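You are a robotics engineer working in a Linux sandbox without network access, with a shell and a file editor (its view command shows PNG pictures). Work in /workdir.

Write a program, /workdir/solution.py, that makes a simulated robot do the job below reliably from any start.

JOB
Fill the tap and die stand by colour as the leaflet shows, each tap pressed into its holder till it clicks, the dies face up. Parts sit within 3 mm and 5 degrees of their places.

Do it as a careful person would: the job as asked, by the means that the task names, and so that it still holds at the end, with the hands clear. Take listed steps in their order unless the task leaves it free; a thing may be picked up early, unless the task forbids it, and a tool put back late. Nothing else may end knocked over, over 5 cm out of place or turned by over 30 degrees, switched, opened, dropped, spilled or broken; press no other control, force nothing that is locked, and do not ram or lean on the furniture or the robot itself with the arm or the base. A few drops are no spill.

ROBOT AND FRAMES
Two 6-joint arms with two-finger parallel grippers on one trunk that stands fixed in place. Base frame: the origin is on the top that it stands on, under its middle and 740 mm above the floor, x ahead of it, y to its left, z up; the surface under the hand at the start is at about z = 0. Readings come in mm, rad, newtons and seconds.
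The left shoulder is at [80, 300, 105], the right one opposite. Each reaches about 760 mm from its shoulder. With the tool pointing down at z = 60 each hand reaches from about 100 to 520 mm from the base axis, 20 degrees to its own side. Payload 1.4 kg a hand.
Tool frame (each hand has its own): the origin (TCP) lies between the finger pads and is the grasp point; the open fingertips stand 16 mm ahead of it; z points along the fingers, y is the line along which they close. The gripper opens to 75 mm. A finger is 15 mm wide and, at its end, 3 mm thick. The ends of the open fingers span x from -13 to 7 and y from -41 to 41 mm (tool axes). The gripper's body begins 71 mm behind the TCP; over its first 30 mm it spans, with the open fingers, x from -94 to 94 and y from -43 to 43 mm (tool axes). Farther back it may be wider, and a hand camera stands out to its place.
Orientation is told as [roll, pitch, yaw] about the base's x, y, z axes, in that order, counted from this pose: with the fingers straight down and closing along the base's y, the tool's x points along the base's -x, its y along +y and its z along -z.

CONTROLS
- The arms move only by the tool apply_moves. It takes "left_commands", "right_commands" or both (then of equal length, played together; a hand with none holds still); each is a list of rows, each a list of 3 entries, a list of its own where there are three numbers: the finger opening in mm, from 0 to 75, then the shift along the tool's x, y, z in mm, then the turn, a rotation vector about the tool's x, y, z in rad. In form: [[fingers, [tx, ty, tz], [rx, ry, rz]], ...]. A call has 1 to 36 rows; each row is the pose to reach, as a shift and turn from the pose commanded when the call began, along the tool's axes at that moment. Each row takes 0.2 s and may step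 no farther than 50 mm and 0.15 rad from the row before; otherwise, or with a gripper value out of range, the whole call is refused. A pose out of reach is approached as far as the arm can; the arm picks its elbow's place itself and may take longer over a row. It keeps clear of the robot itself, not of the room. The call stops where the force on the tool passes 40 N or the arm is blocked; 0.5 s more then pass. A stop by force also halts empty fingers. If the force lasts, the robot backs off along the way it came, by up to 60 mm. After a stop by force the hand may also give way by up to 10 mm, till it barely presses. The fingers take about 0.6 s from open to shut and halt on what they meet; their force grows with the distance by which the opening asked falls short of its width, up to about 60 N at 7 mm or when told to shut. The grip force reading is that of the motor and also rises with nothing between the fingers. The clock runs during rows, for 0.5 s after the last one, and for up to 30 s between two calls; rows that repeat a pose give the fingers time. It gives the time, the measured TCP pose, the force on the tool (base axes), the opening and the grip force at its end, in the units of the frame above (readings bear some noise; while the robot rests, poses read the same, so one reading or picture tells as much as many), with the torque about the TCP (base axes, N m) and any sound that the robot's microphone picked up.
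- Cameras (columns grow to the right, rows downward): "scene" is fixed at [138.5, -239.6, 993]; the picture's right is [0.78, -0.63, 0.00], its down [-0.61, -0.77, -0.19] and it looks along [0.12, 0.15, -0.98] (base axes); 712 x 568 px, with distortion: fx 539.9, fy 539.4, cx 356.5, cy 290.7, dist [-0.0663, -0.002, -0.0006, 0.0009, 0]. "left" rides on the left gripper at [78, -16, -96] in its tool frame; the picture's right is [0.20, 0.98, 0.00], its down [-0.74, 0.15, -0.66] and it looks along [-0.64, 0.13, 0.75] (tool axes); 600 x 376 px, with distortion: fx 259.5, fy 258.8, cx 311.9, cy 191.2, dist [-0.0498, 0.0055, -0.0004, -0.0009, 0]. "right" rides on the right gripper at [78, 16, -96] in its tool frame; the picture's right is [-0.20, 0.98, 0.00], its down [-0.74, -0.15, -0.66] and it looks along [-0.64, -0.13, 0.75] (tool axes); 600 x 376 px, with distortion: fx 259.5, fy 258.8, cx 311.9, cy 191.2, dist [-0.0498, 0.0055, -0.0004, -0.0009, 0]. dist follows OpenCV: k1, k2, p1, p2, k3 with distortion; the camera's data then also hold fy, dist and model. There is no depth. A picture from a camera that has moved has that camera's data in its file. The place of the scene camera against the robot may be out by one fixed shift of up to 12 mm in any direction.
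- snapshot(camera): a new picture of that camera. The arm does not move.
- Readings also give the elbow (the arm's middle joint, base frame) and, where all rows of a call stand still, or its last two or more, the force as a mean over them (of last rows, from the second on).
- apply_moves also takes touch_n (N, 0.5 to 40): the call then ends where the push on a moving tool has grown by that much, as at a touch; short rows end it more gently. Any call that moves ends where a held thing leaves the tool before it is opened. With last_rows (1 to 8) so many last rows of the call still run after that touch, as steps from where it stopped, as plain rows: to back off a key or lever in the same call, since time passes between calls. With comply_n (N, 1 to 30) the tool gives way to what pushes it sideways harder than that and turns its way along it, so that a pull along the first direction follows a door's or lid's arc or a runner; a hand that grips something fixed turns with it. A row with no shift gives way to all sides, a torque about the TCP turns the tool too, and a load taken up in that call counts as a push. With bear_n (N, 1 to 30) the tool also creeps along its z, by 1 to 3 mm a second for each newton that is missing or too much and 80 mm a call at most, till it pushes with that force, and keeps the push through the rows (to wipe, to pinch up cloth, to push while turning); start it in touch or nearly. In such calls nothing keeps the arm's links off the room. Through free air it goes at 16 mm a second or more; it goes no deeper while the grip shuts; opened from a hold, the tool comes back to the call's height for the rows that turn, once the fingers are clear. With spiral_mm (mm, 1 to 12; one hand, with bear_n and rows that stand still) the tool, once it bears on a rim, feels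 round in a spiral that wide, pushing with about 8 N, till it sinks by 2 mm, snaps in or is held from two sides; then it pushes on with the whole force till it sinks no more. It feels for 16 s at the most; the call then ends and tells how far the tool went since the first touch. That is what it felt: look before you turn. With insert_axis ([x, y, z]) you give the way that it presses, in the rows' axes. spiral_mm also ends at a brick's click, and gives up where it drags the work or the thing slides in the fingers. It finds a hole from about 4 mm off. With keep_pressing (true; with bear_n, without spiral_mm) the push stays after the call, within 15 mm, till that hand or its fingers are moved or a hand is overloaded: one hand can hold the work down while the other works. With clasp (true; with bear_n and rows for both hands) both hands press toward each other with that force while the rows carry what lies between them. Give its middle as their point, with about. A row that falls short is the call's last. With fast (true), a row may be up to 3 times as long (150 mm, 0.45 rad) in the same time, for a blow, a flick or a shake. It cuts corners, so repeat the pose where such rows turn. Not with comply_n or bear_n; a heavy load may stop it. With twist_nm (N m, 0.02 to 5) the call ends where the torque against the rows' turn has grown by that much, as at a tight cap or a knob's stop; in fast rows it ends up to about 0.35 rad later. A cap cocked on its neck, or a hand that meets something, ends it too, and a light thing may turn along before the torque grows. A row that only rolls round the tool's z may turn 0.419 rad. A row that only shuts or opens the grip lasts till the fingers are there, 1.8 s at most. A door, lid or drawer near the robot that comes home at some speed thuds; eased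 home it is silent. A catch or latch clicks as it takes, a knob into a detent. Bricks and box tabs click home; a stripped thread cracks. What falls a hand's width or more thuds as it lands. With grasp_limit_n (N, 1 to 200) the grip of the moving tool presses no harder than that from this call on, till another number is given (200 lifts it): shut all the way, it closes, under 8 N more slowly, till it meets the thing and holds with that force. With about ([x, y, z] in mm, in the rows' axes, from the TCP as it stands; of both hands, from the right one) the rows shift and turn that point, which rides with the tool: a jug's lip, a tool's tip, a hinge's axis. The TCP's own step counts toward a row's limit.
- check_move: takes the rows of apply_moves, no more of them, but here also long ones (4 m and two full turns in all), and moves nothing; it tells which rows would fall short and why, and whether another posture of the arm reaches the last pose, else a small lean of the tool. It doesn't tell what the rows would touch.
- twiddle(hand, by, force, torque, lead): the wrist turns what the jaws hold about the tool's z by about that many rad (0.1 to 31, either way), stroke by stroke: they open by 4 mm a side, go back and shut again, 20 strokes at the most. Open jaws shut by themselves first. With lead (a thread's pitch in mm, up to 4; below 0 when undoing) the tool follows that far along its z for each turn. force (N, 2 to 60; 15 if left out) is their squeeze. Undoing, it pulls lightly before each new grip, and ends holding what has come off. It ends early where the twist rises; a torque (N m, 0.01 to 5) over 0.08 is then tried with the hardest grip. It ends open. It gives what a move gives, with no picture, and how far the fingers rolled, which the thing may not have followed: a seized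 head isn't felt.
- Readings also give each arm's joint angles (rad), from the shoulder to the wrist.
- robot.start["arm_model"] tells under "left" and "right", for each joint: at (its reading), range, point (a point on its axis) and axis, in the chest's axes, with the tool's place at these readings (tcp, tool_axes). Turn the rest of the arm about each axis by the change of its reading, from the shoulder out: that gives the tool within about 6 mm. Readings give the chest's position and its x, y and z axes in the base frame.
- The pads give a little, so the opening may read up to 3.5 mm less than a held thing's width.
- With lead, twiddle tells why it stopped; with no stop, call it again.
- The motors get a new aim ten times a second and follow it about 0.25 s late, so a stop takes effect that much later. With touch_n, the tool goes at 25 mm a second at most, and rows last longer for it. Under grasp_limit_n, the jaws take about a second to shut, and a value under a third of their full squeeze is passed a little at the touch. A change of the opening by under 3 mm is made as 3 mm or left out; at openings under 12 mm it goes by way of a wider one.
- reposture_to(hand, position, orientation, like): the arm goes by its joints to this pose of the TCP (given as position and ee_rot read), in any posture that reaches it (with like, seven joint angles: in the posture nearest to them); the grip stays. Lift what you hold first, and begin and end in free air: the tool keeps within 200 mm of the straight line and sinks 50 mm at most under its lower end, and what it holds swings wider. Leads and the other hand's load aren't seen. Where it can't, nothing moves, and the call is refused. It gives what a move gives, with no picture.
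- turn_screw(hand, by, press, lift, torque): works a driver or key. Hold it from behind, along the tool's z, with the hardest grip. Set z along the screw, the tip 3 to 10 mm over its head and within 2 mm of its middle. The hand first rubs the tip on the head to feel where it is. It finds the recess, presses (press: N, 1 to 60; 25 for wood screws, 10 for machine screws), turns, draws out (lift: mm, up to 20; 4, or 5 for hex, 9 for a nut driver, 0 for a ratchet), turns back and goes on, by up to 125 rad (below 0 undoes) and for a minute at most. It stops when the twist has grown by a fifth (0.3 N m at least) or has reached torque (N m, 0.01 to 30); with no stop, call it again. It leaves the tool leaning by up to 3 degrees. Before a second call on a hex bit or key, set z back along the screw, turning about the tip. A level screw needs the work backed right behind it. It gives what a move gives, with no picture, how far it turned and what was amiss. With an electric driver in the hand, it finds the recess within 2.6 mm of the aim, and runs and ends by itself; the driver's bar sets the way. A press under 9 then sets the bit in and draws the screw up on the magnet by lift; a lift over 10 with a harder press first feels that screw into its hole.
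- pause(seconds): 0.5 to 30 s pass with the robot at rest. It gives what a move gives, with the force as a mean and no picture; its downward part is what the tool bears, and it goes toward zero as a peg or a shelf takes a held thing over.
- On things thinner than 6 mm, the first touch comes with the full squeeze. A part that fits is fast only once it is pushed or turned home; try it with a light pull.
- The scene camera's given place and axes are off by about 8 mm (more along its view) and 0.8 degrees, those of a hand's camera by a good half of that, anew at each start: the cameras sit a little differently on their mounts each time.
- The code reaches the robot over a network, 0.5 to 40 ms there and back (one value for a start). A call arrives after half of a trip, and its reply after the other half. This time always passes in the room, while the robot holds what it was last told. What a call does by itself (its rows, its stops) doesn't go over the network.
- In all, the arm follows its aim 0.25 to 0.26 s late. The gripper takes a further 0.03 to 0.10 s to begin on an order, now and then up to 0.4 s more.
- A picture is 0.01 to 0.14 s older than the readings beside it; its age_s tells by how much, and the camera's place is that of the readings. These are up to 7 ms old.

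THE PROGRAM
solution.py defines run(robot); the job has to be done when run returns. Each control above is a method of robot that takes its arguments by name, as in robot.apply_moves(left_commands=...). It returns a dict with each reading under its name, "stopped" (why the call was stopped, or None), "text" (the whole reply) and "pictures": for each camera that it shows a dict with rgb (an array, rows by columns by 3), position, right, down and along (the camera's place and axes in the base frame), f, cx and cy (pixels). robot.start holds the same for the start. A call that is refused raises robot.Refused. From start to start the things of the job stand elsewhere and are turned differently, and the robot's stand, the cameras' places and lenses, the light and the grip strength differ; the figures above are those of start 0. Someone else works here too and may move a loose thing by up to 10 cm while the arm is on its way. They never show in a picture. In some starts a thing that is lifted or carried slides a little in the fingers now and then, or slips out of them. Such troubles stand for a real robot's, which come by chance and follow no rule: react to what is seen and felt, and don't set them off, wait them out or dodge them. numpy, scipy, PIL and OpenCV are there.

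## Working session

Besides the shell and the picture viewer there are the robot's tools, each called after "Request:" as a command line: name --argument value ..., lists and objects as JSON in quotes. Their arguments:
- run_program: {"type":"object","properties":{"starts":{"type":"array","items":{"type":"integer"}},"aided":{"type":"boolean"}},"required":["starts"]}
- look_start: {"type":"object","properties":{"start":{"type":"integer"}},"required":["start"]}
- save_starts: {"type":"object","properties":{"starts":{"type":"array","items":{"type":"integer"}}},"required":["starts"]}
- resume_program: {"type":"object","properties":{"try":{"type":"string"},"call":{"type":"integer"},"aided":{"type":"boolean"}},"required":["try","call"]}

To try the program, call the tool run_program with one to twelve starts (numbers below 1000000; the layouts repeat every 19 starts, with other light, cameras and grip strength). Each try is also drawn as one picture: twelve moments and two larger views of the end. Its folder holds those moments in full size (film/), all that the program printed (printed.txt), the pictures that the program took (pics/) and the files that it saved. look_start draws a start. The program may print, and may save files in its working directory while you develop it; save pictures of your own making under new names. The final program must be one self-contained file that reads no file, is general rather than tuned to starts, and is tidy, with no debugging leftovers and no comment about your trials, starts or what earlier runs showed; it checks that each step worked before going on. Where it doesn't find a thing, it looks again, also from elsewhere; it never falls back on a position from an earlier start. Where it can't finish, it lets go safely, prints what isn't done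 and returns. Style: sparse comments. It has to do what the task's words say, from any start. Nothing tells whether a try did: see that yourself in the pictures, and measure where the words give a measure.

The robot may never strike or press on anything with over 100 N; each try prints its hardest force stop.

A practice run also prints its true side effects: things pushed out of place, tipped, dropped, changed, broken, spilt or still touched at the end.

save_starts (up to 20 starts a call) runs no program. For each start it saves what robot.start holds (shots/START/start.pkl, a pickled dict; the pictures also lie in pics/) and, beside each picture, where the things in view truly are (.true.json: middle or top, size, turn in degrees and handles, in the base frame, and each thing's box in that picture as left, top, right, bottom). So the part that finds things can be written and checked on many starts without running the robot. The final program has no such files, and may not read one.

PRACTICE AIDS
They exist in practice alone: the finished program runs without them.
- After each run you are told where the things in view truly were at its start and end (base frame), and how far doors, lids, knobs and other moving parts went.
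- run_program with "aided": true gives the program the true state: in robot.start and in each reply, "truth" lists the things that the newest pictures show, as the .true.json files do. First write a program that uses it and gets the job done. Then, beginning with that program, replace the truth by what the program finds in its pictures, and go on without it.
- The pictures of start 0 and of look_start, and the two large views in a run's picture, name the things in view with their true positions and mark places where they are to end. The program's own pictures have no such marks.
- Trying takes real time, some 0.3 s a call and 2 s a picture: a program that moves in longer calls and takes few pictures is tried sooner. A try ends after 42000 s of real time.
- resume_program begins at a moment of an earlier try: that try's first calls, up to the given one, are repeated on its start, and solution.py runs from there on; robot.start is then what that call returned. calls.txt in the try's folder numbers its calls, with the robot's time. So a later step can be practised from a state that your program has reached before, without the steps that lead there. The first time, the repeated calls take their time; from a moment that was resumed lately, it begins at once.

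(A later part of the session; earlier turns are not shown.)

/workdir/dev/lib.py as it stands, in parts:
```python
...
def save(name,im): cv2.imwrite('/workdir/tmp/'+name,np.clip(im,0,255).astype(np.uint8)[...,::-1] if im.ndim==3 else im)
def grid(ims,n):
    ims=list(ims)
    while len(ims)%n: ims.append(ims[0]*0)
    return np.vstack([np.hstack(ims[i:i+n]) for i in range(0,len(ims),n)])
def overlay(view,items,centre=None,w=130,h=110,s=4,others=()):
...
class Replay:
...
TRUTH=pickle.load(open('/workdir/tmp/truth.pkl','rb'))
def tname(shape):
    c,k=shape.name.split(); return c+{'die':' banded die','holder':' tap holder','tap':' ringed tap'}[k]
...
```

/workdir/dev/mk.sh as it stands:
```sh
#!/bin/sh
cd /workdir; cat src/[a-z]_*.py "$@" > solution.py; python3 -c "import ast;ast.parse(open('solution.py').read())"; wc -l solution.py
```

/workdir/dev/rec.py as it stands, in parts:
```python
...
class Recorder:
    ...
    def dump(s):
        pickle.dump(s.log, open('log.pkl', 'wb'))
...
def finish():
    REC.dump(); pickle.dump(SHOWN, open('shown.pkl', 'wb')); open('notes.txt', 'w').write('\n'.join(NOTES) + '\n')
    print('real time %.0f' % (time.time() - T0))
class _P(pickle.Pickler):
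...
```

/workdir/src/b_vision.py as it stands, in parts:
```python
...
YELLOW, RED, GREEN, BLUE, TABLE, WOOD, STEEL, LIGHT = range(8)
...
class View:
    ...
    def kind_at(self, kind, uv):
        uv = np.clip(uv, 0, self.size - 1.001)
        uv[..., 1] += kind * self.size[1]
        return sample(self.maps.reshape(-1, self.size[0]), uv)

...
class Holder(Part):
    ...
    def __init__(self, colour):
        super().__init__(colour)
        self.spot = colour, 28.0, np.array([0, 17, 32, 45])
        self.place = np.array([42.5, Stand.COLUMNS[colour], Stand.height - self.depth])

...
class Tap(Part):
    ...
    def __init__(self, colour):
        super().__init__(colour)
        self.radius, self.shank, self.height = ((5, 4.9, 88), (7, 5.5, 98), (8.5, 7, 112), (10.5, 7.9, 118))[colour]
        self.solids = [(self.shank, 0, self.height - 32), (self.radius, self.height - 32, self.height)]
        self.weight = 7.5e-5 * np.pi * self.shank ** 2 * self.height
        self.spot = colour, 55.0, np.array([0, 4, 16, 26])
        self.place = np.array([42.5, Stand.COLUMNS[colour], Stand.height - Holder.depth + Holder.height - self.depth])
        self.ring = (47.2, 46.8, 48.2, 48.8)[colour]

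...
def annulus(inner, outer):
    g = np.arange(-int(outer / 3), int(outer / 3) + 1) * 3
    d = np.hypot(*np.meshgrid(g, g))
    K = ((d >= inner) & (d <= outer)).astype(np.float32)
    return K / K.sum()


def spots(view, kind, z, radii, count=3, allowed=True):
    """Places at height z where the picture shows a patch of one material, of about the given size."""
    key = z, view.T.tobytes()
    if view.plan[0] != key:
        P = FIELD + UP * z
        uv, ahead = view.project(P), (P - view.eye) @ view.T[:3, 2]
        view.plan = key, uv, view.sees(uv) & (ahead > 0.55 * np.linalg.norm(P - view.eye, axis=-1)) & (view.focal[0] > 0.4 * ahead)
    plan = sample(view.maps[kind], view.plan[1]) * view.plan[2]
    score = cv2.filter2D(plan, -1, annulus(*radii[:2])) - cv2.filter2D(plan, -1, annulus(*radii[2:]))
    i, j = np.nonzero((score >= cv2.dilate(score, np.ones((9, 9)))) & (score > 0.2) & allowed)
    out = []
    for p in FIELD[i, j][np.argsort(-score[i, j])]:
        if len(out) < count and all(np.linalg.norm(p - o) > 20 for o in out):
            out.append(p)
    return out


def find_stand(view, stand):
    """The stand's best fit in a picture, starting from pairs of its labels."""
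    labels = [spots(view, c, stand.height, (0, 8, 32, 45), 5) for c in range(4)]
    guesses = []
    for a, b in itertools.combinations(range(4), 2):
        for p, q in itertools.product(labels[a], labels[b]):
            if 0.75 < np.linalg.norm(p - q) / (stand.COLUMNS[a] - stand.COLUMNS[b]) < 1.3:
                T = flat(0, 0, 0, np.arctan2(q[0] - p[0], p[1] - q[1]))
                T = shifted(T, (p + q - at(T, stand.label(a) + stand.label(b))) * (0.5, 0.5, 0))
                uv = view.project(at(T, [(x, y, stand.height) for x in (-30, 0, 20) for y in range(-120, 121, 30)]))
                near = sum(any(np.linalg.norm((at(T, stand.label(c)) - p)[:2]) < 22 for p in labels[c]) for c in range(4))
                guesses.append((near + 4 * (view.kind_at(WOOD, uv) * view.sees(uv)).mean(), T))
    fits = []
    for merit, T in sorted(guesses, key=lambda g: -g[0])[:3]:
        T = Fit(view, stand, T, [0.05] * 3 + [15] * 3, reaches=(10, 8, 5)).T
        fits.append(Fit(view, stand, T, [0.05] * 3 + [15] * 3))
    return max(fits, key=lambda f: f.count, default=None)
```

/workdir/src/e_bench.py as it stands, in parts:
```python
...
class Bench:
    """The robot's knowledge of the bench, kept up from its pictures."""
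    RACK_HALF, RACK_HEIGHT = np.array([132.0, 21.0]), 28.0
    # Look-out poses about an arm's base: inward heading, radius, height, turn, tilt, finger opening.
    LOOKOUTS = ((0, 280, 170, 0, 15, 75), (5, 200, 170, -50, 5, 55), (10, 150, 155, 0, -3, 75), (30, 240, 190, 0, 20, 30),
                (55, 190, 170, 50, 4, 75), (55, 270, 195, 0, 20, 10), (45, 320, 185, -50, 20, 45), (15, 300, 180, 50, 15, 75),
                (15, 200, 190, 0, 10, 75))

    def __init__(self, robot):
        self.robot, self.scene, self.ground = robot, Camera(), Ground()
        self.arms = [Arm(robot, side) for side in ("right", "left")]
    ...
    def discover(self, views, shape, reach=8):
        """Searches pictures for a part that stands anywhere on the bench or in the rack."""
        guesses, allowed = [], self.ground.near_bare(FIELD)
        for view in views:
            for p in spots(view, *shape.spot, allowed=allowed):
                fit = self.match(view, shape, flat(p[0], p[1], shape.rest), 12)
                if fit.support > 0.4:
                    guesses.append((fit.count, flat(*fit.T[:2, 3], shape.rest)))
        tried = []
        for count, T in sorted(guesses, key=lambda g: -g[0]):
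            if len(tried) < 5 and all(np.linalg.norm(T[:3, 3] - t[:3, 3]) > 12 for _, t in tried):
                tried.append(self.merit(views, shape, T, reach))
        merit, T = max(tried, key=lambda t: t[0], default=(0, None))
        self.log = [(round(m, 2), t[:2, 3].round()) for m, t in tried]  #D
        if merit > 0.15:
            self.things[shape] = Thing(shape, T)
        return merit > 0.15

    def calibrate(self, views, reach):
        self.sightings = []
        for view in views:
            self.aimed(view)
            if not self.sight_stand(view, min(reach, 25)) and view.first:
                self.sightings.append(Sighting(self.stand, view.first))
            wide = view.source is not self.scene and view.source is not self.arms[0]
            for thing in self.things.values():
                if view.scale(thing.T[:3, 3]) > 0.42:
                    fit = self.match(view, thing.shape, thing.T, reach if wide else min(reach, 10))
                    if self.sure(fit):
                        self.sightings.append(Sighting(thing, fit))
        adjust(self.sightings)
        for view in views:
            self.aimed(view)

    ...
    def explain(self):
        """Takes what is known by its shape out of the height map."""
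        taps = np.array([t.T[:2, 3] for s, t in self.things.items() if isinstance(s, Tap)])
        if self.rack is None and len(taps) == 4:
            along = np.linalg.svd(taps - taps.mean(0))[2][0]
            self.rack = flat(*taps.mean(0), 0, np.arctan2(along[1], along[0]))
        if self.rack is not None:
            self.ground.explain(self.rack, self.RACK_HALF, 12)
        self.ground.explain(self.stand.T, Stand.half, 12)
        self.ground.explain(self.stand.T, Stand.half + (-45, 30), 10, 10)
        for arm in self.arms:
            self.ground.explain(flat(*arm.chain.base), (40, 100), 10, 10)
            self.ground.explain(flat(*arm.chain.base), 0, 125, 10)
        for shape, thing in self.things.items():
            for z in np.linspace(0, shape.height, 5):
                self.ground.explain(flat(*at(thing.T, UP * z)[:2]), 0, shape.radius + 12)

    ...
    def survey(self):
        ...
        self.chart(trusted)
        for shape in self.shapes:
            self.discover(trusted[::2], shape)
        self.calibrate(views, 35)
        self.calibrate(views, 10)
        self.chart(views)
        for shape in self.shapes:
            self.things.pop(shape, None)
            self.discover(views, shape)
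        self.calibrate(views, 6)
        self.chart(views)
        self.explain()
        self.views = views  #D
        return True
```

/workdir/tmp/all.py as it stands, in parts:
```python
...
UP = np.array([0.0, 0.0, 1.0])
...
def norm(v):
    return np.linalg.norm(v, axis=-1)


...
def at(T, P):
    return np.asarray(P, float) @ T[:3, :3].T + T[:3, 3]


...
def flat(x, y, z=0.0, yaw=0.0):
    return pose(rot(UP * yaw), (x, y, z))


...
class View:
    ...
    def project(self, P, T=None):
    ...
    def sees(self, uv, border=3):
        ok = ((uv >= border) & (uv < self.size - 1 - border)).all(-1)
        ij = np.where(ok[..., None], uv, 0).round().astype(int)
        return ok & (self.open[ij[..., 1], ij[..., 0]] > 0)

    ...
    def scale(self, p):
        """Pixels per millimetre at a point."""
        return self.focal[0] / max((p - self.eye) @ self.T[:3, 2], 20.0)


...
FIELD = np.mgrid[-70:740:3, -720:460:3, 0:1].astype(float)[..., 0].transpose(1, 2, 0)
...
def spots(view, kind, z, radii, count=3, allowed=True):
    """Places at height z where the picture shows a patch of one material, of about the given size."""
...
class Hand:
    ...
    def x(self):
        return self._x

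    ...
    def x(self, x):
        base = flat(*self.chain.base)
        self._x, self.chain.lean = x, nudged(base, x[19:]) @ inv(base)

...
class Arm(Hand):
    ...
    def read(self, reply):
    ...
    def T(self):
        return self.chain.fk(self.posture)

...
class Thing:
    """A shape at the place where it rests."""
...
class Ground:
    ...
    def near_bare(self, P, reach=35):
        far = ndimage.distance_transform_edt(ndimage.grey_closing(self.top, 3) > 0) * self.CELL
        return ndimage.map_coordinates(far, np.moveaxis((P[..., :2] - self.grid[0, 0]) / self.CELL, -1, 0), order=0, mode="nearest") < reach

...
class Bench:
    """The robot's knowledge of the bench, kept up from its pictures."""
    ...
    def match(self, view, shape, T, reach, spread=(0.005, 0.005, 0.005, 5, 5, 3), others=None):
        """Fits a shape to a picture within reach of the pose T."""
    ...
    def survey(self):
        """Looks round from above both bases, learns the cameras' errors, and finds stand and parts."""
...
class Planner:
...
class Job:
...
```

```bash
cd /workdir; export OMP_NUM_THREADS=1 OPENBLAS_NUM_THREADS=1; cat > dev/sv.py <<'E'
exec(open('/workdir/dev/lib.py').read())
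import multiprocessing as mp
def one(d):
    run=d.split('/')[-1]; n=int(run.split('start')[1]); t=time.time()
    b=Bench(Replay(run)); logs={}
    disc0=Bench.discover
    def disc1(s,views,shape,*a,**k):
        r=disc0(s,views,shape,*a,**k); logs[shape]=s.log; return r
    b.discover=lambda *a,**k: disc1(b,*a,**k)
    if not b.survey(): return run+' NO STAND'
    tr=TRUTH[n%19]
    E={s:b.things[s].T[:2,3]-tr[tname(s)]['centre'][:2] for s in b.shapes if s in b.things}
    m=np.median(list(E.values()),0)
    out=f'{run} L{n%19} {time.time()-t:.0f}s shift {m.round(0)} worst {max(norm(e-m) for e in E.values()):.0f} '
    for s in b.shapes:
        L=sorted([x[0] for x in logs[s]],reverse=True)+[0,0]
        if s not in E or norm(E[s]-m)>6 or L[0]<0.5 or L[1]>0.5*L[0]: out+=f' [{s.name} {None if s not in E else (E[s]-m).round(0)} {[(float(a),b_.tolist()) for a,b_ in sorted(logs[s],key=lambda x:-x[0])[:3]]}]'
    job=Job.__new__(Job); job.bench=b; job.planner=Planner(b); b.robot=None
    for a in b.arms: a.robot=None
    b.views=None; b.ground.field=None
    _P(open(f'/workdir/tmp/b{n}.pkl','wb')).dump(job)
    return out
if __name__=='__main__':
    ds=[d for a in sys.argv[1:] for d in sorted(glob.glob(f'/workdir/runs/{a}*'))]
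    with mp.get_context('fork').Pool(2) as p:
        for o in p.imap(one,ds): print(o,flush=True)
E
python3 dev/sv.py 012_start96 013 015
```

```text
multiprocessing.pool.RemoteTraceback: 
"""
Traceback (most recent call last):
  File "/workdir/dev/sv.py", line 10, in one
    if not b.survey(): return run+' NO STAND'
           ~~~~~~~~^^
  File "/workdir/tmp/all.py", line 1181, in survey
    views += [self.picture(source) for source in [arm] + [None] * (i in (2, 5, 8))]
              ~~~~~~~~~~~~^^^^^^^^
  File "/workdir/tmp/all.py", line 1035, in picture
    view = View(self.robot.snapshot(camera=name)["pictures"][name])
                ~~~~~~~~~~~~~~~~~~~^^^^^^^^^^^^^
  File "<string>", line 29, in call
AssertionError: (2, 'snapshot', 'apply_moves')
"""

The above exception was the direct cause of the following exception:

Traceback (most recent call last):
  File "/workdir/dev/sv.py", line 26, in <module>
    for o in p.imap(one,ds): print(o,flush=True)
             ~~~~~~^^^^^^^^
AssertionError: (2, 'snapshot', 'apply_moves')
```

```bash
cd /workdir; export OMP_NUM_THREADS=1 OPENBLAS_NUM_THREADS=1; python3 dev/sv.py 013 015 2>&1 | tail
```

```text
The above exception was the direct cause of the following exception:

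Traceback (most recent call last):
  File "/workdir/dev/sv.py", line 26, in <module>
    for o in p.imap(one,ds): print(o,flush=True)
             ~~~~~~^^^^^^^^
AttributeError: Can't get local object 'one.<locals>.<lambda>'
```

```bash
cd /workdir; export OMP_NUM_THREADS=1 OPENBLAS_NUM_THREADS=1; sed -i 's/    job=Job.__new__/    del b.discover; job=Job.__new__/' dev/sv.py; python3 dev/sv.py 013 015 2>&1 | tail
```

```text
013_start95 L0 39s shift [-2. -2.] worst 3 
015_start200 L10 39s shift [-10.  -2.] worst 2 
015_start201 L11 39s shift [-2.  0.] worst 1 
015_start202 L12 36s shift [-12.   4.] worst 434  [red holder [3. 1.] [(2.38, [475.0, -589.0]), (1.41, [479.0, -593.0]), (-0.57, [588.0, 9.0])]] [yellow tap [-192. -389.] [(0.3, [192.0, -581.0]), (-0.16, [357.0, 294.0]), (-0.54, [296.0, 251.0])]]
015_start203 L13 35s shift [-6. -1.] worst 4  [blue holder [-4. -2.] [(2.46, [482.0, -369.0]), (1.57, [483.0, -371.0])]]
```

```bash
cd /workdir; export OMP_NUM_THREADS=1 OPENBLAS_NUM_THREADS=1; cat > dev/t34.py <<'E'
exec(open('/workdir/dev/lib.py').read())
b=Bench(Replay('015_start202')); b.survey(); s=b.shapes[8]; b.things.pop(s)
P=np.array([400-12,-197+4,0.]); ims=[]
for i,v in enumerate(b.views):
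    T=flat(*P[:2],5)
    if v.scale(P)>0.4 and v.sees(v.project(P+UP*55)):
        sp=spots(v,*s.spot,count=12,allowed=b.ground.near_bare(FIELD)); f=b.match(v,s,T,8)
        print(i,round(v.scale(P),2),[k for k,p in enumerate(sp) if norm(p[:2]-P[:2])<20],len(sp),round(f.support,2),round(f.count),round(f.shown,2))
        ims.append(overlay(v,[(s,f.T)],P+UP*55,w=80,h=100,s=3))
save('a.png',grid(ims,7))
E
python3 dev/t34.py
```

```text
3 0.48 [] 12 0.64 14 0.92
4 0.58 [] 12 0.75 30 0.95
7 0.48 [] 12 0.64 14 0.92
10 0.66 [] 12 0.77 31 0.95
11 0.48 [] 12 0.64 14 0.92
12 0.99 [9] 12 0.64 24 0.95
13 1.03 [] 12 0.0 0 0.0
14 0.71 [] 12 0.72 15 0.52
15 0.48 [] 12 0.64 14 0.92
16 0.79 [] 12 0.0 0 0.0
18 0.96 [] 12 0.0 0 0.0
19 0.48 [] 12 0.64 14 0.92
20 0.76 [7] 12 0.79 31 0.95
21 0.94 [9] 12 0.59 21 0.95
22 0.71 [] 12 0.64 24 0.95
```

View /workdir/tmp/a.png

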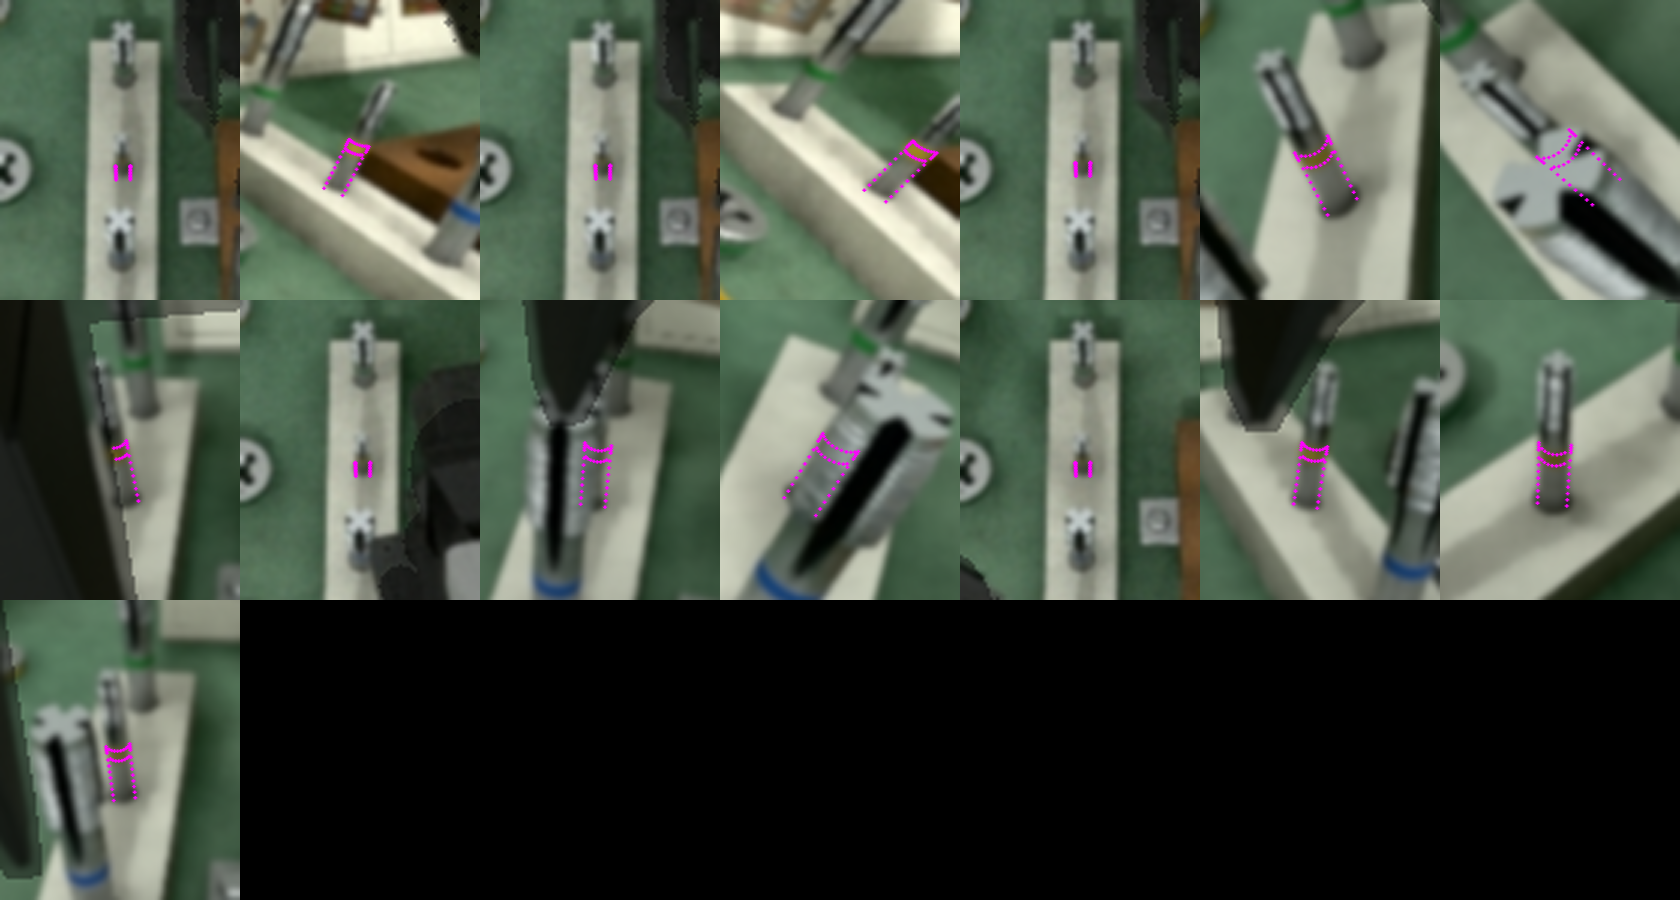

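```bash
cd /workdir; export OMP_NUM_THREADS=1 OPENBLAS_NUM_THREADS=1; python3 - <<'E'
def sub(f,a,b):
    s=open(f).read(); assert s.count(a)==1,(f,a,s.count(a)); open(f,'w').write(s.replace(a,b))
V='src/b_vision.py'; B='src/e_bench.py'
sub(V,'def spots(view, kind, z, radii, count=3, allowed=True):','def spots(view, kind, z, radii, lonely=1, count=3, allowed=True):')
sub(V,'- cv2.filter2D(plan, -1, annulus(*radii[2:]))','- lonely * cv2.filter2D(plan, -1, annulus(*radii[2:]))')
sub(V,'& (score > 0.2) & allowed)','& (score > 0.1 + 0.1 / lonely) & allowed)')
sub(V,'(0, 8, 32, 45), 5)','(0, 8, 32, 45), count=5)')
sub(V,'self.spot = colour, 55.0, np.array([0, 4, 16, 26])','self.spot = colour, 55.0, (0, 4, 14, 24), 6')
sub(V,'self.spot = colour, 28.0, np.array([0, 17, 32, 45])','self.spot = colour, 28.0, (0, 17, 32, 45)')
sub(B,'RACK_HALF, RACK_HEIGHT = np.array([132.0, 21.0]), 28.0','RACK_HALF, RACK_HEIGHT, PITCH = np.array([125.0, 24.0]), 27.0, 65.0')
sub(B,'''        taps = np.array([t.T[:2, 3] for s, t in self.things.items() if isinstance(s, Tap)])
        if self.rack is None and len(taps) == 4:
            along = np.linalg.svd(taps - taps.mean(0))[2][0]
            self.rack = flat(*taps.mean(0), 0, np.arctan2(along[1], along[0]))
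        if self.rack is not None:
            self.ground.explain(self.rack, self.RACK_HALF, 12)
''','''        if self.rack is not None:
            self.ground.explain(self.rack, self.RACK_HALF, 16)
''')
sub(B,'''    def calibrate(self, views, reach):''','''    def find_rack(self, views, taps):
        """Finds the white rack round any tap that was found, then looks for the others in its holes."""
        seeds = [self.things[tap].T[:2, 3] for tap in taps if tap in self.things]
        poses = [flat(*p, 0, yaw) @ flat(x * self.PITCH, 0) for p in seeds for x in (0.5, 1.5) for yaw in np.radians(range(0, 360, 2))]
        if not poses:
            return
        top = np.array([(x, y, self.RACK_HEIGHT) for x in range(-117, 118, 13) for y in (-17, 17)])
        beside = np.vstack([top * (1, 1.9, 1), [(x, y, self.RACK_HEIGHT) for x in (-136, 136) for y in range(-16, 17, 4)]])
        score = np.zeros(len(poses))
        for points, weight in ((top, 1), (beside, -0.7)):
            P = np.array([at(T, points) for T in poses])
            for view in views:
                uv = view.project(P)
                score += weight * ((view.kind_at(STEEL, uv) - 0.5) * view.sees(uv)).mean(1)
        self.rack = poses[score.argmax()]
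        holes = [self.rack @ flat(x * self.PITCH, 0, Tap.rest) for x in (-1.5, -0.5, 0.5, 1.5)]
        for tap in taps:
            if tap not in self.things or min(norm((self.things[tap].T - T)[:2, 3]) for T in holes) > 10:
                self.things.pop(tap, None)
                merit, T = max((self.merit(views, tap, flat(*T[:3, 3]), 8) for T in holes), key=lambda m: m[0])
                if merit > 0.15:
                    self.things[tap] = Thing(tap, T)

    def calibrate(self, views, reach):''')
sub(B,'''            self.discover(views, shape)
        self.calibrate(views, 6)
''','''            self.discover(views, shape)
        self.find_rack(views, self.shapes[8:])
        self.calibrate(views, 6)
''')
sub(B,'if len(tried) < 5 and all(np.linalg.norm(T[:3, 3] - t[:3, 3]) > 12 for _, t in tried):','if len(tried) < 5 and all(norm(T[:3, 3] - t[:3, 3]) > 12 for _, t in tried):')
s=open('dev/sv.py').read()
s=s.replace("    for s in b.shapes:\n        L=","    out+='rack %s'%(b.rack[:2,3]-m-np.mean([tr[tname(s)]['centre'][:2] for s in b.shapes[8:]],0)).round(0)\n    for s in b.shapes:\n        L=")
s=s.replace("L=sorted([x[0] for x in logs[s]],reverse=True)+[0,0]","L=sorted([x[0] for x in logs[s] if s not in E or x[0]==max(y[0] for y in logs[s]) or norm(x[1]-b.things[s].T[:2,3])>20],reverse=True)+[0,0]")
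open('dev/sv.py','w').write(s)
E
python3 dev/sv.py 013 015 2>&1 | tail
cat > dev/e11.py <<'E'


def run(robot):
    global REC
    REC = Recorder(robot)
    try: Job(REC).bench.survey()
    except Exception: print(traceback.format_exc()[-300:])
    finish()
E
sh dev/mk.sh dev/rec.py dev/e11.py
```

```text
013_start95 L0 38s shift [-2. -2.] worst 3 rack [ 0. -0.]
015_start200 L10 38s shift [-10.  -2.] worst 2 rack [-0.  1.]
015_start201 L11 35s shift [-2.  0.] worst 1 rack [-1.  1.]
015_start202 L12 33s shift [-12.   4.] worst 4 rack [-0.  3.]
015_start203 L13 34s shift [-6. -1.] worst 4 rack [-1. -0.]
1844 solution.py
```

Request:
run_program --starts '[210,211,212,213,214,215,216,217,218,223,224,226]' --aided true

```text
start 210: the program ran to its end; ended at 104 s after 42 calls; force stops 0; side effects: none; picture: runs/016_start210/film.png
truly, at the start (base frame, mm): yellow tap holder middle [257.0, -346.0, 23.0], turned -69.0 degrees; yellow banded die middle [472.0, 208.0, 6.0], turned 40.0 degrees; red tap holder middle [416.0, -304.0, 23.0], turned 95.0 degrees; red banded die middle [298.0, 153.0, 7.0], turned -95.0 degrees; green tap holder middle [148.0, -312.0, 23.0], turned 107.0 degrees; green banded die middle [403.0, 138.0, 9.0], turned -86.0 degrees; blue tap holder middle [331.0, -356.0, 23.0], turned 104.0 degrees; blue banded die middle [31.0, 103.0, 11.0], turned 172.0 degrees; red ringed tap middle [180.0, 69.0, 54.0], turned -94.0 degrees; blue ringed tap middle [245.0, 64.0, 64.0], turned -94.0 degrees; knurled nut middle [307.0, 388.0, 86.0], turned -90.0 degrees; scrap tray middle [307.0, 261.0, 15.0], turned -90.0 degrees; chaser middle [331.0, 409.0, 45.0], turned -45.0 degrees; pipe guide middle [307.0, 433.0, 77.0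], turned -90.0 degrees; die head cover middle [307.0, 433.0, 71.0], turned -90.0 degrees; knurled nut middle [307.0, 478.0, 86.0], turned -90.0 degrees
truly, at the end (base frame, mm): yellow tap holder middle [257.0, -346.0, 23.0], turned -69.0 degrees; yellow banded die middle [472.0, 208.0, 6.0], turned 40.0 degrees; red tap holder middle [416.0, -304.0, 23.0], turned 95.0 degrees; red banded die middle [298.0, 153.0, 7.0], turned -95.0 degrees; green tap holder middle [148.0, -312.0, 23.0], turned 107.0 degrees; green banded die middle [403.0, 138.0, 9.0], turned -86.0 degrees; blue tap holder middle [331.0, -356.0, 23.0], turned 104.0 degrees; blue banded die middle [31.0, 103.0, 11.0], turned 172.0 degrees; yellow ringed tap middle [310.0, 60.0, 49.0], turned -94.0 degrees; green ringed tap middle [374.0, 56.0, 61.0], turned -94.0 degrees; blue ringed tap middle [245.0, 64.0, 64.0], turned -94.0 degrees; knurled nut middle [307.0, 388.0, 86.0], turned -90.0 degrees; scrap tray middle [307.0, 261.0, 15.0], turned -90.0 degrees; chaser middle [283.0, 409.0, 45.0], turned -135.0 degrees; pipe guide middle [307.0, 433.0, 77.0], turned -90.0 degrees; die head cover middle [307.0, 433.0, 71.0], turned -90.0 degrees
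real time 668

start 211: the program did not end by itself; ended at 61 s after 42 calls; force stops 0; side effects: none; picture: runs/016_start211/film.png
truly, at the start (base frame, mm): yellow tap holder middle [243.0, -413.0, 23.0], turned 104.0 degrees; yellow banded die middle [461.0, 80.0, 6.0], turned -82.0 degrees; red tap holder middle [478.0, -398.0, 23.0], turned -26.0 degrees; red banded die middle [246.0, 52.0, 7.0], turned 148.0 degrees; green tap holder middle [236.0, -310.0, 23.0], turned 146.0 degrees; green banded die middle [372.0, 80.0, 9.0], turned -99.0 degrees; blue tap holder middle [364.0, -434.0, 23.0], turned -112.0 degrees; blue banded die middle [99.0, 34.0, 11.0], turned -168.0 degrees; yellow ringed tap middle [453.0, -3.0, 49.0], turned -96.0 degrees; red ringed tap middle [324.0, 10.0, 54.0], turned -96.0 degrees; green ringed tap middle [518.0, -9.0, 61.0], turned -96.0 degrees; blue ringed tap middle [389.0, 4.0, 64.0], turned -96.0 degrees; knurled nut middle [357.0, 338.0, 86.0], turned -90.0 degrees; pipe guide middle [357.0, 383.0, 77.0], turned -90.0 degrees; die head cover middle [357.0, 383.0, 71.0], turned -90.0 degrees; chaser middle [333.0, 359.0, 45.0], turned -135.0 degrees
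truly, at the end (base frame, mm): yellow tap holder middle [243.0, -413.0, 23.0], turned 104.0 degrees; yellow banded die middle [461.0, 80.0, 6.0], turned -82.0 degrees; red tap holder middle [478.0, -398.0, 23.0], turned -26.0 degrees; red banded die middle [246.0, 52.0, 7.0], turned 148.0 degrees; green tap holder middle [236.0, -310.0, 23.0], turned 146.0 degrees; green banded die middle [372.0, 80.0, 9.0], turned -99.0 degrees; blue tap holder middle [364.0, -434.0, 23.0], turned -112.0 degrees; blue banded die middle [99.0, 34.0, 11.0], turned -168.0 degrees; yellow ringed tap middle [453.0, -3.0, 49.0], turned -96.0 degrees; red ringed tap middle [324.0, 10.0, 54.0], turned -96.0 degrees; blue ringed tap middle [389.0, 4.0, 64.0], turned -96.0 degrees; knurled nut middle [357.0, 338.0, 86.0], turned -90.0 degrees; chaser middle [333.0, 359.0, 45.0], turned -135.0 degrees; pipe guide middle [357.0, 383.0, 77.0], turned -90.0 degrees; die head cover middle [357.0, 383.0, 71.0], turned -90.0 degrees; scrap tray middle [357.0, 211.0, 15.0], turned -90.0 degrees

start 212: the simulator could not run this start; take another

start 213: the program did not end by itself; ended at 58 s after 42 calls; force stops 0; side effects: none; picture: runs/016_start213/film.png
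truly, at the start (base frame, mm): yellow tap holder middle [348.0, -346.0, 23.0], turned 85.0 degrees; yellow banded die middle [475.0, 206.0, 6.0], turned -50.0 degrees; red tap holder middle [584.0, -370.0, 23.0], turned 114.0 degrees; red banded die middle [252.0, 82.0, 7.0], turned -82.0 degrees; green tap holder middle [192.0, -276.0, 23.0], turned -133.0 degrees; green banded die middle [419.0, 140.0, 9.0], turned -90.0 degrees; blue tap holder middle [275.0, -386.0, 23.0], turned -150.0 degrees; blue banded die middle [175.0, -10.0, 11.0], turned -58.0 degrees; yellow ringed tap middle [448.0, 65.0, 49.0], turned -94.0 degrees; red ringed tap middle [318.0, 74.0, 54.0], turned -94.0 degrees; green ringed tap middle [513.0, 61.0, 61.0], turned -94.0 degrees; blue ringed tap middle [383.0, 70.0, 64.0], turned -94.0 degrees; knurled nut middle [357.0, 388.0, 86.0], turned -90.0 degrees; scrap tray middle [357.0, 261.0, 15.0], turned -90.0 degrees; chaser middle [333.0, 409.0, 45.0], turned -135.0 degrees; pipe guide middle [357.0, 433.0, 77.0], turned -90.0 degrees
truly, at the end (base frame, mm): yellow tap holder middle [348.0, -346.0, 23.0], turned 85.0 degrees; yellow banded die middle [475.0, 206.0, 6.0], turned -50.0 degrees; red tap holder middle [584.0, -370.0, 23.0], turned 114.0 degrees; red banded die middle [252.0, 82.0, 7.0], turned -82.0 degrees; green tap holder middle [192.0, -276.0, 23.0], turned -133.0 degrees; green banded die middle [419.0, 140.0, 9.0], turned -90.0 degrees; blue tap holder middle [275.0, -386.0, 23.0], turned -150.0 degrees; blue banded die middle [175.0, -10.0, 11.0], turned -58.0 degrees; yellow ringed tap middle [448.0, 65.0, 49.0], turned -94.0 degrees; red ringed tap middle [318.0, 74.0, 54.0], turned -94.0 degrees; green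 ringed tap middle [513.0, 61.0, 61.0], turned -94.0 degrees; blue ringed tap middle [383.0, 70.0, 64.0], turned -94.0 degrees; knurled nut middle [357.0, 388.0, 86.0], turned -90.0 degrees; scrap tray middle [357.0, 261.0, 15.0], turned -90.0 degrees; chaser middle [333.0, 409.0, 45.0], turned -135.0 degrees; pipe guide middle [357.0, 433.0, 77.0], turned -90.0 degrees

start 214: the program did not end by itself; ended at 59 s after 42 calls; force stops 0; side effects: none; picture: runs/016_start214/film.png
truly, at the start (base frame, mm): yellow tap holder middle [261.0, -342.0, 23.0], turned -32.0 degrees; yellow banded die middle [344.0, 129.0, 6.0], turned 179.0 degrees; red tap holder middle [534.0, -350.0, 23.0], turned -96.0 degrees; red banded die middle [242.0, 164.0, 7.0], turned -47.0 degrees; green tap holder middle [204.0, -206.0, 23.0], turned -134.0 degrees; green banded die middle [443.0, 147.0, 9.0], turned -93.0 degrees; blue tap holder middle [449.0, -358.0, 23.0], turned 75.0 degrees; blue banded die middle [126.0, 177.0, 11.0], turned -51.0 degrees; yellow ringed tap middle [400.0, 66.0, 49.0], turned -91.0 degrees; red ringed tap middle [270.0, 68.0, 54.0], turned -91.0 degrees; green ringed tap middle [465.0, 65.0, 61.0], turned -91.0 degrees; blue ringed tap middle [335.0, 67.0, 64.0], turned -91.0 degrees; knurled nut middle [357.0, 388.0, 86.0], turned -90.0 degrees; scrap tray middle [357.0, 261.0, 15.0], turned -90.0 degrees; chaser middle [381.0, 409.0, 45.0], turned -45.0 degrees; chaser middle [333.0, 409.0, 45.0], turned -135.0 degrees
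truly, at the end (base frame, mm): yellow tap holder middle [261.0, -342.0, 23.0], turned -32.0 degrees; yellow banded die middle [344.0, 129.0, 6.0], turned 179.0 degrees; red tap holder middle [534.0, -350.0, 23.0], turned -96.0 degrees; red banded die middle [242.0, 164.0, 7.0], turned -47.0 degrees; green tap holder middle [204.0, -206.0, 23.0], turned -134.0 degrees; green banded die middle [443.0, 147.0, 9.0], turned -93.0 degrees; blue tap holder middle [449.0, -358.0, 23.0], turned 75.0 degrees; blue banded die middle [126.0, 177.0, 11.0], turned -51.0 degrees; yellow ringed tap middle [400.0, 66.0, 49.0], turned -91.0 degrees; red ringed tap middle [270.0, 68.0, 54.0], turned -91.0 degrees; green ringed tap middle [465.0, 65.0, 61.0], turned -91.0 degrees; blue ringed tap middle [335.0, 67.0, 64.0], turned -91.0 degrees; knurled nut middle [357.0, 388.0, 86.0], turned -90.0 degrees; scrap tray middle [357.0, 261.0, 15.0], turned -90.0 degrees; chaser middle [333.0, 409.0, 45.0], turned -135.0 degrees; pipe guide middle [357.0, 433.0, 77.0], turned -90.0 degrees

start 215: the program ran to its end; ended at 102 s after 42 calls; force stops 0; side effects: none; picture: runs/016_start215/film.png
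truly, at the start (base frame, mm): yellow tap holder middle [270.0, -623.0, 23.0], turned -120.0 degrees; yellow banded die middle [563.0, -126.0, 6.0], turned 24.0 degrees; red tap holder middle [454.0, -359.0, 23.0], turned 103.0 degrees; red banded die middle [320.0, -103.0, 7.0], turned -70.0 degrees; green banded die middle [430.0, -126.0, 9.0], turned -165.0 degrees; blue tap holder middle [453.0, -603.0, 23.0], turned 71.0 degrees; blue banded die middle [173.0, -167.0, 11.0], turned 148.0 degrees; yellow ringed tap middle [402.0, -194.0, 49.0], turned -90.0 degrees; red ringed tap middle [272.0, -194.0, 54.0], turned -90.0 degrees; green ringed tap middle [467.0, -194.0, 61.0], turned -90.0 degrees; blue ringed tap middle [337.0, -194.0, 64.0], turned -90.0 degrees; knurled nut middle [357.0, 228.0, 86.0], turned -90.0 degrees; pipe guide middle [357.0, 183.0, 77.0], turned -90.0 degrees; die head cover middle [357.0, 183.0, 71.0], turned -90.0 degrees; draining block middle [370.0, -194.0, 14.0], turned -90.0 degrees; chaser middle [381.0, 159.0, 45.0], turned -45.0 degrees
truly, at the end (base frame, mm): yellow tap holder middle [270.0, -623.0, 23.0], turned -120.0 degrees; yellow banded die middle [563.0, -126.0, 6.0], turned 24.0 degrees; red tap holder middle [454.0, -359.0, 23.0], turned 103.0 degrees; red banded die middle [320.0, -103.0, 7.0], turned -70.0 degrees; green banded die middle [430.0, -126.0, 9.0], turned -165.0 degrees; blue tap holder middle [453.0, -603.0, 23.0], turned 71.0 degrees; blue banded die middle [173.0, -167.0, 11.0], turned 148.0 degrees; yellow ringed tap middle [402.0, -194.0, 49.0], turned -90.0 degrees; red ringed tap middle [272.0, -194.0, 54.0], turned -90.0 degrees; green ringed tap middle [467.0, -194.0, 61.0], turned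 -90.0 degrees; blue ringed tap middle [337.0, -194.0, 64.0], turned -90.0 degrees; knurled nut middle [357.0, 228.0, 86.0], turned -90.0 degrees; pipe guide middle [357.0, 183.0, 77.0], turned -90.0 degrees; die head cover middle [357.0, 183.0, 71.0], turned -90.0 degrees; knurled nut middle [357.0, 138.0, 86.0], turned -90.0 degrees; chaser middle [333.0, 159.0, 45.0], turned -135.0 degrees
real time 669

start 216: the simulator could not run this start; take another

start 217: the program ran to its end; ended at 57 s after 42 calls; force stops 0; side effects: none; picture: runs/016_start217/film.png
truly, at the start (base frame, mm): yellow tap holder middle [227.0, -341.0, 23.0], turned -78.0 degrees; yellow banded die middle [409.0, 270.0, 6.0], turned 149.0 degrees; red tap holder middle [427.0, -324.0, 23.0], turned 177.0 degrees; red banded die middle [244.0, 126.0, 7.0], turned -97.0 degrees; green tap holder middle [212.0, -118.0, 23.0], turned -126.0 degrees; green banded die middle [462.0, 146.0, 9.0], turned -98.0 degrees; blue tap holder middle [346.0, -385.0, 23.0], turned -79.0 degrees; blue banded die middle [112.0, 103.0, 11.0], turned 137.0 degrees; yellow ringed tap middle [340.0, 54.0, 49.0], turned -89.0 degrees; red ringed tap middle [210.0, 52.0, 54.0], turned -89.0 degrees; green ringed tap middle [405.0, 55.0, 61.0], turned -89.0 degrees; blue ringed tap middle [275.0, 53.0, 64.0], turned -89.0 degrees; knurled nut middle [307.0, 388.0, 86.0], turned -90.0 degrees; scrap tray middle [307.0, 261.0, 15.0], turned -90.0 degrees; chaser middle [331.0, 409.0, 45.0], turned -45.0 degrees; pipe guide middle [307.0, 433.0, 77.0], turned -90.0 degrees
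truly, at the end (base frame, mm): yellow tap holder middle [227.0, -341.0, 23.0], turned -78.0 degrees; yellow banded die middle [409.0, 270.0, 6.0], turned 149.0 degrees; red tap holder middle [427.0, -324.0, 23.0], turned 177.0 degrees; red banded die middle [244.0, 126.0, 7.0], turned -97.0 degrees; green tap holder middle [212.0, -118.0, 23.0], turned -126.0 degrees; green banded die middle [462.0, 146.0, 9.0], turned -98.0 degrees; blue tap holder middle [346.0, -385.0, 23.0], turned -79.0 degrees; blue banded die middle [112.0, 103.0, 11.0], turned 137.0 degrees; yellow ringed tap middle [340.0, 54.0, 49.0], turned -89.0 degrees; red ringed tap middle [210.0, 52.0, 54.0], turned -89.0 degrees; green ringed tap middle [405.0, 55.0, 61.0], turned -89.0 degrees; blue ringed tap middle [275.0, 53.0, 64.0], turned -89.0 degrees; knurled nut middle [307.0, 388.0, 86.0], turned -90.0 degrees; scrap tray middle [307.0, 261.0, 15.0], turned -90.0 degrees; chaser middle [283.0, 409.0, 45.0], turned -135.0 degrees; pipe guide middle [307.0, 433.0, 77.0], turned -90.0 degrees
real time 676

start 218: the simulator could not run this start; take another

start 223: the program ran to its end; ended at 96 s after 42 calls; force stops 0; side effects: none; picture: runs/016_start223/film.png
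truly, at the start (base frame, mm): yellow tap holder middle [428.0, -390.0, 23.0], turned -25.0 degrees; yellow banded die middle [496.0, 104.0, 6.0], turned -132.0 degrees; red tap holder middle [513.0, -453.0, 23.0], turned -42.0 degrees; red banded die middle [230.0, 89.0, 7.0], turned -36.0 degrees; green tap holder middle [238.0, -251.0, 23.0], turned -147.0 degrees; green banded die middle [430.0, 82.0, 9.0], turned -103.0 degrees; blue tap holder middle [265.0, -404.0, 23.0], turned 118.0 degrees; blue banded die middle [108.0, 27.0, 11.0], turned -20.0 degrees; yellow ringed tap middle [437.0, 9.0, 49.0], turned -89.0 degrees; red ringed tap middle [307.0, 7.0, 54.0], turned -89.0 degrees; green ringed tap middle [502.0, 9.0, 61.0], turned -89.0 degrees; blue ringed tap middle [372.0, 8.0, 64.0], turned -89.0 degrees; knurled nut middle [357.0, 338.0, 86.0], turned -90.0 degrees; chaser middle [381.0, 359.0, 45.0], turned -45.0 degrees; pipe guide middle [357.0, 383.0, 77.0], turned -90.0 degrees; die head cover middle [357.0, 383.0, 71.0], turned -90.0 degrees
truly, at the end (base frame, mm): yellow tap holder middle [428.0, -390.0, 23.0], turned -25.0 degrees; yellow banded die middle [496.0, 104.0, 6.0], turned -132.0 degrees; red tap holder middle [513.0, -453.0, 23.0], turned -42.0 degrees; red banded die middle [230.0, 89.0, 7.0], turned -36.0 degrees; green tap holder middle [238.0, -251.0, 23.0], turned -147.0 degrees; green banded die middle [430.0, 82.0, 9.0], turned -103.0 degrees; blue tap holder middle [265.0, -404.0, 23.0], turned 118.0 degrees; blue banded die middle [108.0, 27.0, 11.0], turned -20.0 degrees; yellow ringed tap middle [437.0, 9.0, 49.0], turned -89.0 degrees; red ringed tap middle [307.0, 7.0, 54.0], turned -89.0 degrees; green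 ringed tap middle [502.0, 9.0, 61.0], turned -89.0 degrees; blue ringed tap middle [372.0, 8.0, 64.0], turned -89.0 degrees; knurled nut middle [357.0, 338.0, 86.0], turned -90.0 degrees; chaser middle [333.0, 359.0, 45.0], turned -135.0 degrees; pipe guide middle [357.0, 383.0, 77.0], turned -90.0 degrees; die head cover middle [357.0, 383.0, 71.0], turned -90.0 degrees
real time 675

start 224: the program ran to its end; ended at 103 s after 42 calls; force stops 0; side effects: none; picture: runs/016_start224/film.png
truly, at the start (base frame, mm): yellow tap holder middle [163.0, -246.0, 23.0], turned -96.0 degrees; yellow banded die middle [466.0, 190.0, 6.0], turned 85.0 degrees; red tap holder middle [437.0, -343.0, 23.0], turned 8.0 degrees; red banded die middle [280.0, 145.0, 7.0], turned -102.0 degrees; green tap holder middle [279.0, -352.0, 23.0], turned -157.0 degrees; green banded die middle [383.0, 155.0, 9.0], turned -84.0 degrees; blue tap holder middle [431.0, -265.0, 23.0], turned -86.0 degrees; blue banded die middle [44.0, 110.0, 11.0], turned 98.0 degrees; yellow ringed tap middle [323.0, 63.0, 49.0], turned -94.0 degrees; red ringed tap middle [193.0, 72.0, 54.0], turned -94.0 degrees; green ringed tap middle [388.0, 59.0, 61.0], turned -94.0 degrees; blue ringed tap middle [258.0, 68.0, 64.0], turned -94.0 degrees; knurled nut middle [307.0, 388.0, 86.0], turned -90.0 degrees; scrap tray middle [307.0, 261.0, 15.0], turned -90.0 degrees; chaser middle [331.0, 409.0, 45.0], turned -45.0 degrees; pipe guide middle [307.0, 433.0, 77.0], turned -90.0 degrees
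truly, at the end (base frame, mm): yellow tap holder middle [163.0, -246.0, 23.0], turned -96.0 degrees; yellow banded die middle [466.0, 190.0, 6.0], turned 85.0 degrees; red tap holder middle [437.0, -343.0, 23.0], turned 8.0 degrees; red banded die middle [280.0, 145.0, 7.0], turned -102.0 degrees; green tap holder middle [279.0, -352.0, 23.0], turned -157.0 degrees; green banded die middle [383.0, 155.0, 9.0], turned -84.0 degrees; blue tap holder middle [431.0, -265.0, 23.0], turned -86.0 degrees; blue banded die middle [44.0, 110.0, 11.0], turned 98.0 degrees; yellow ringed tap middle [323.0, 63.0, 49.0], turned -94.0 degrees; red ringed tap middle [193.0, 72.0, 54.0], turned -94.0 degrees; green ringed tap middle [388.0, 59.0, 61.0], turned -94.0 degrees; blue ringed tap middle [258.0, 68.0, 64.0], turned -94.0 degrees; knurled nut middle [307.0, 388.0, 86.0], turned -90.0 degrees; scrap tray middle [307.0, 261.0, 15.0], turned -90.0 degrees; chaser middle [283.0, 409.0, 45.0], turned -135.0 degrees; pipe guide middle [307.0, 433.0, 77.0], turned -90.0 degrees
real time 671

start 226: the simulator could not run this start; take another
```

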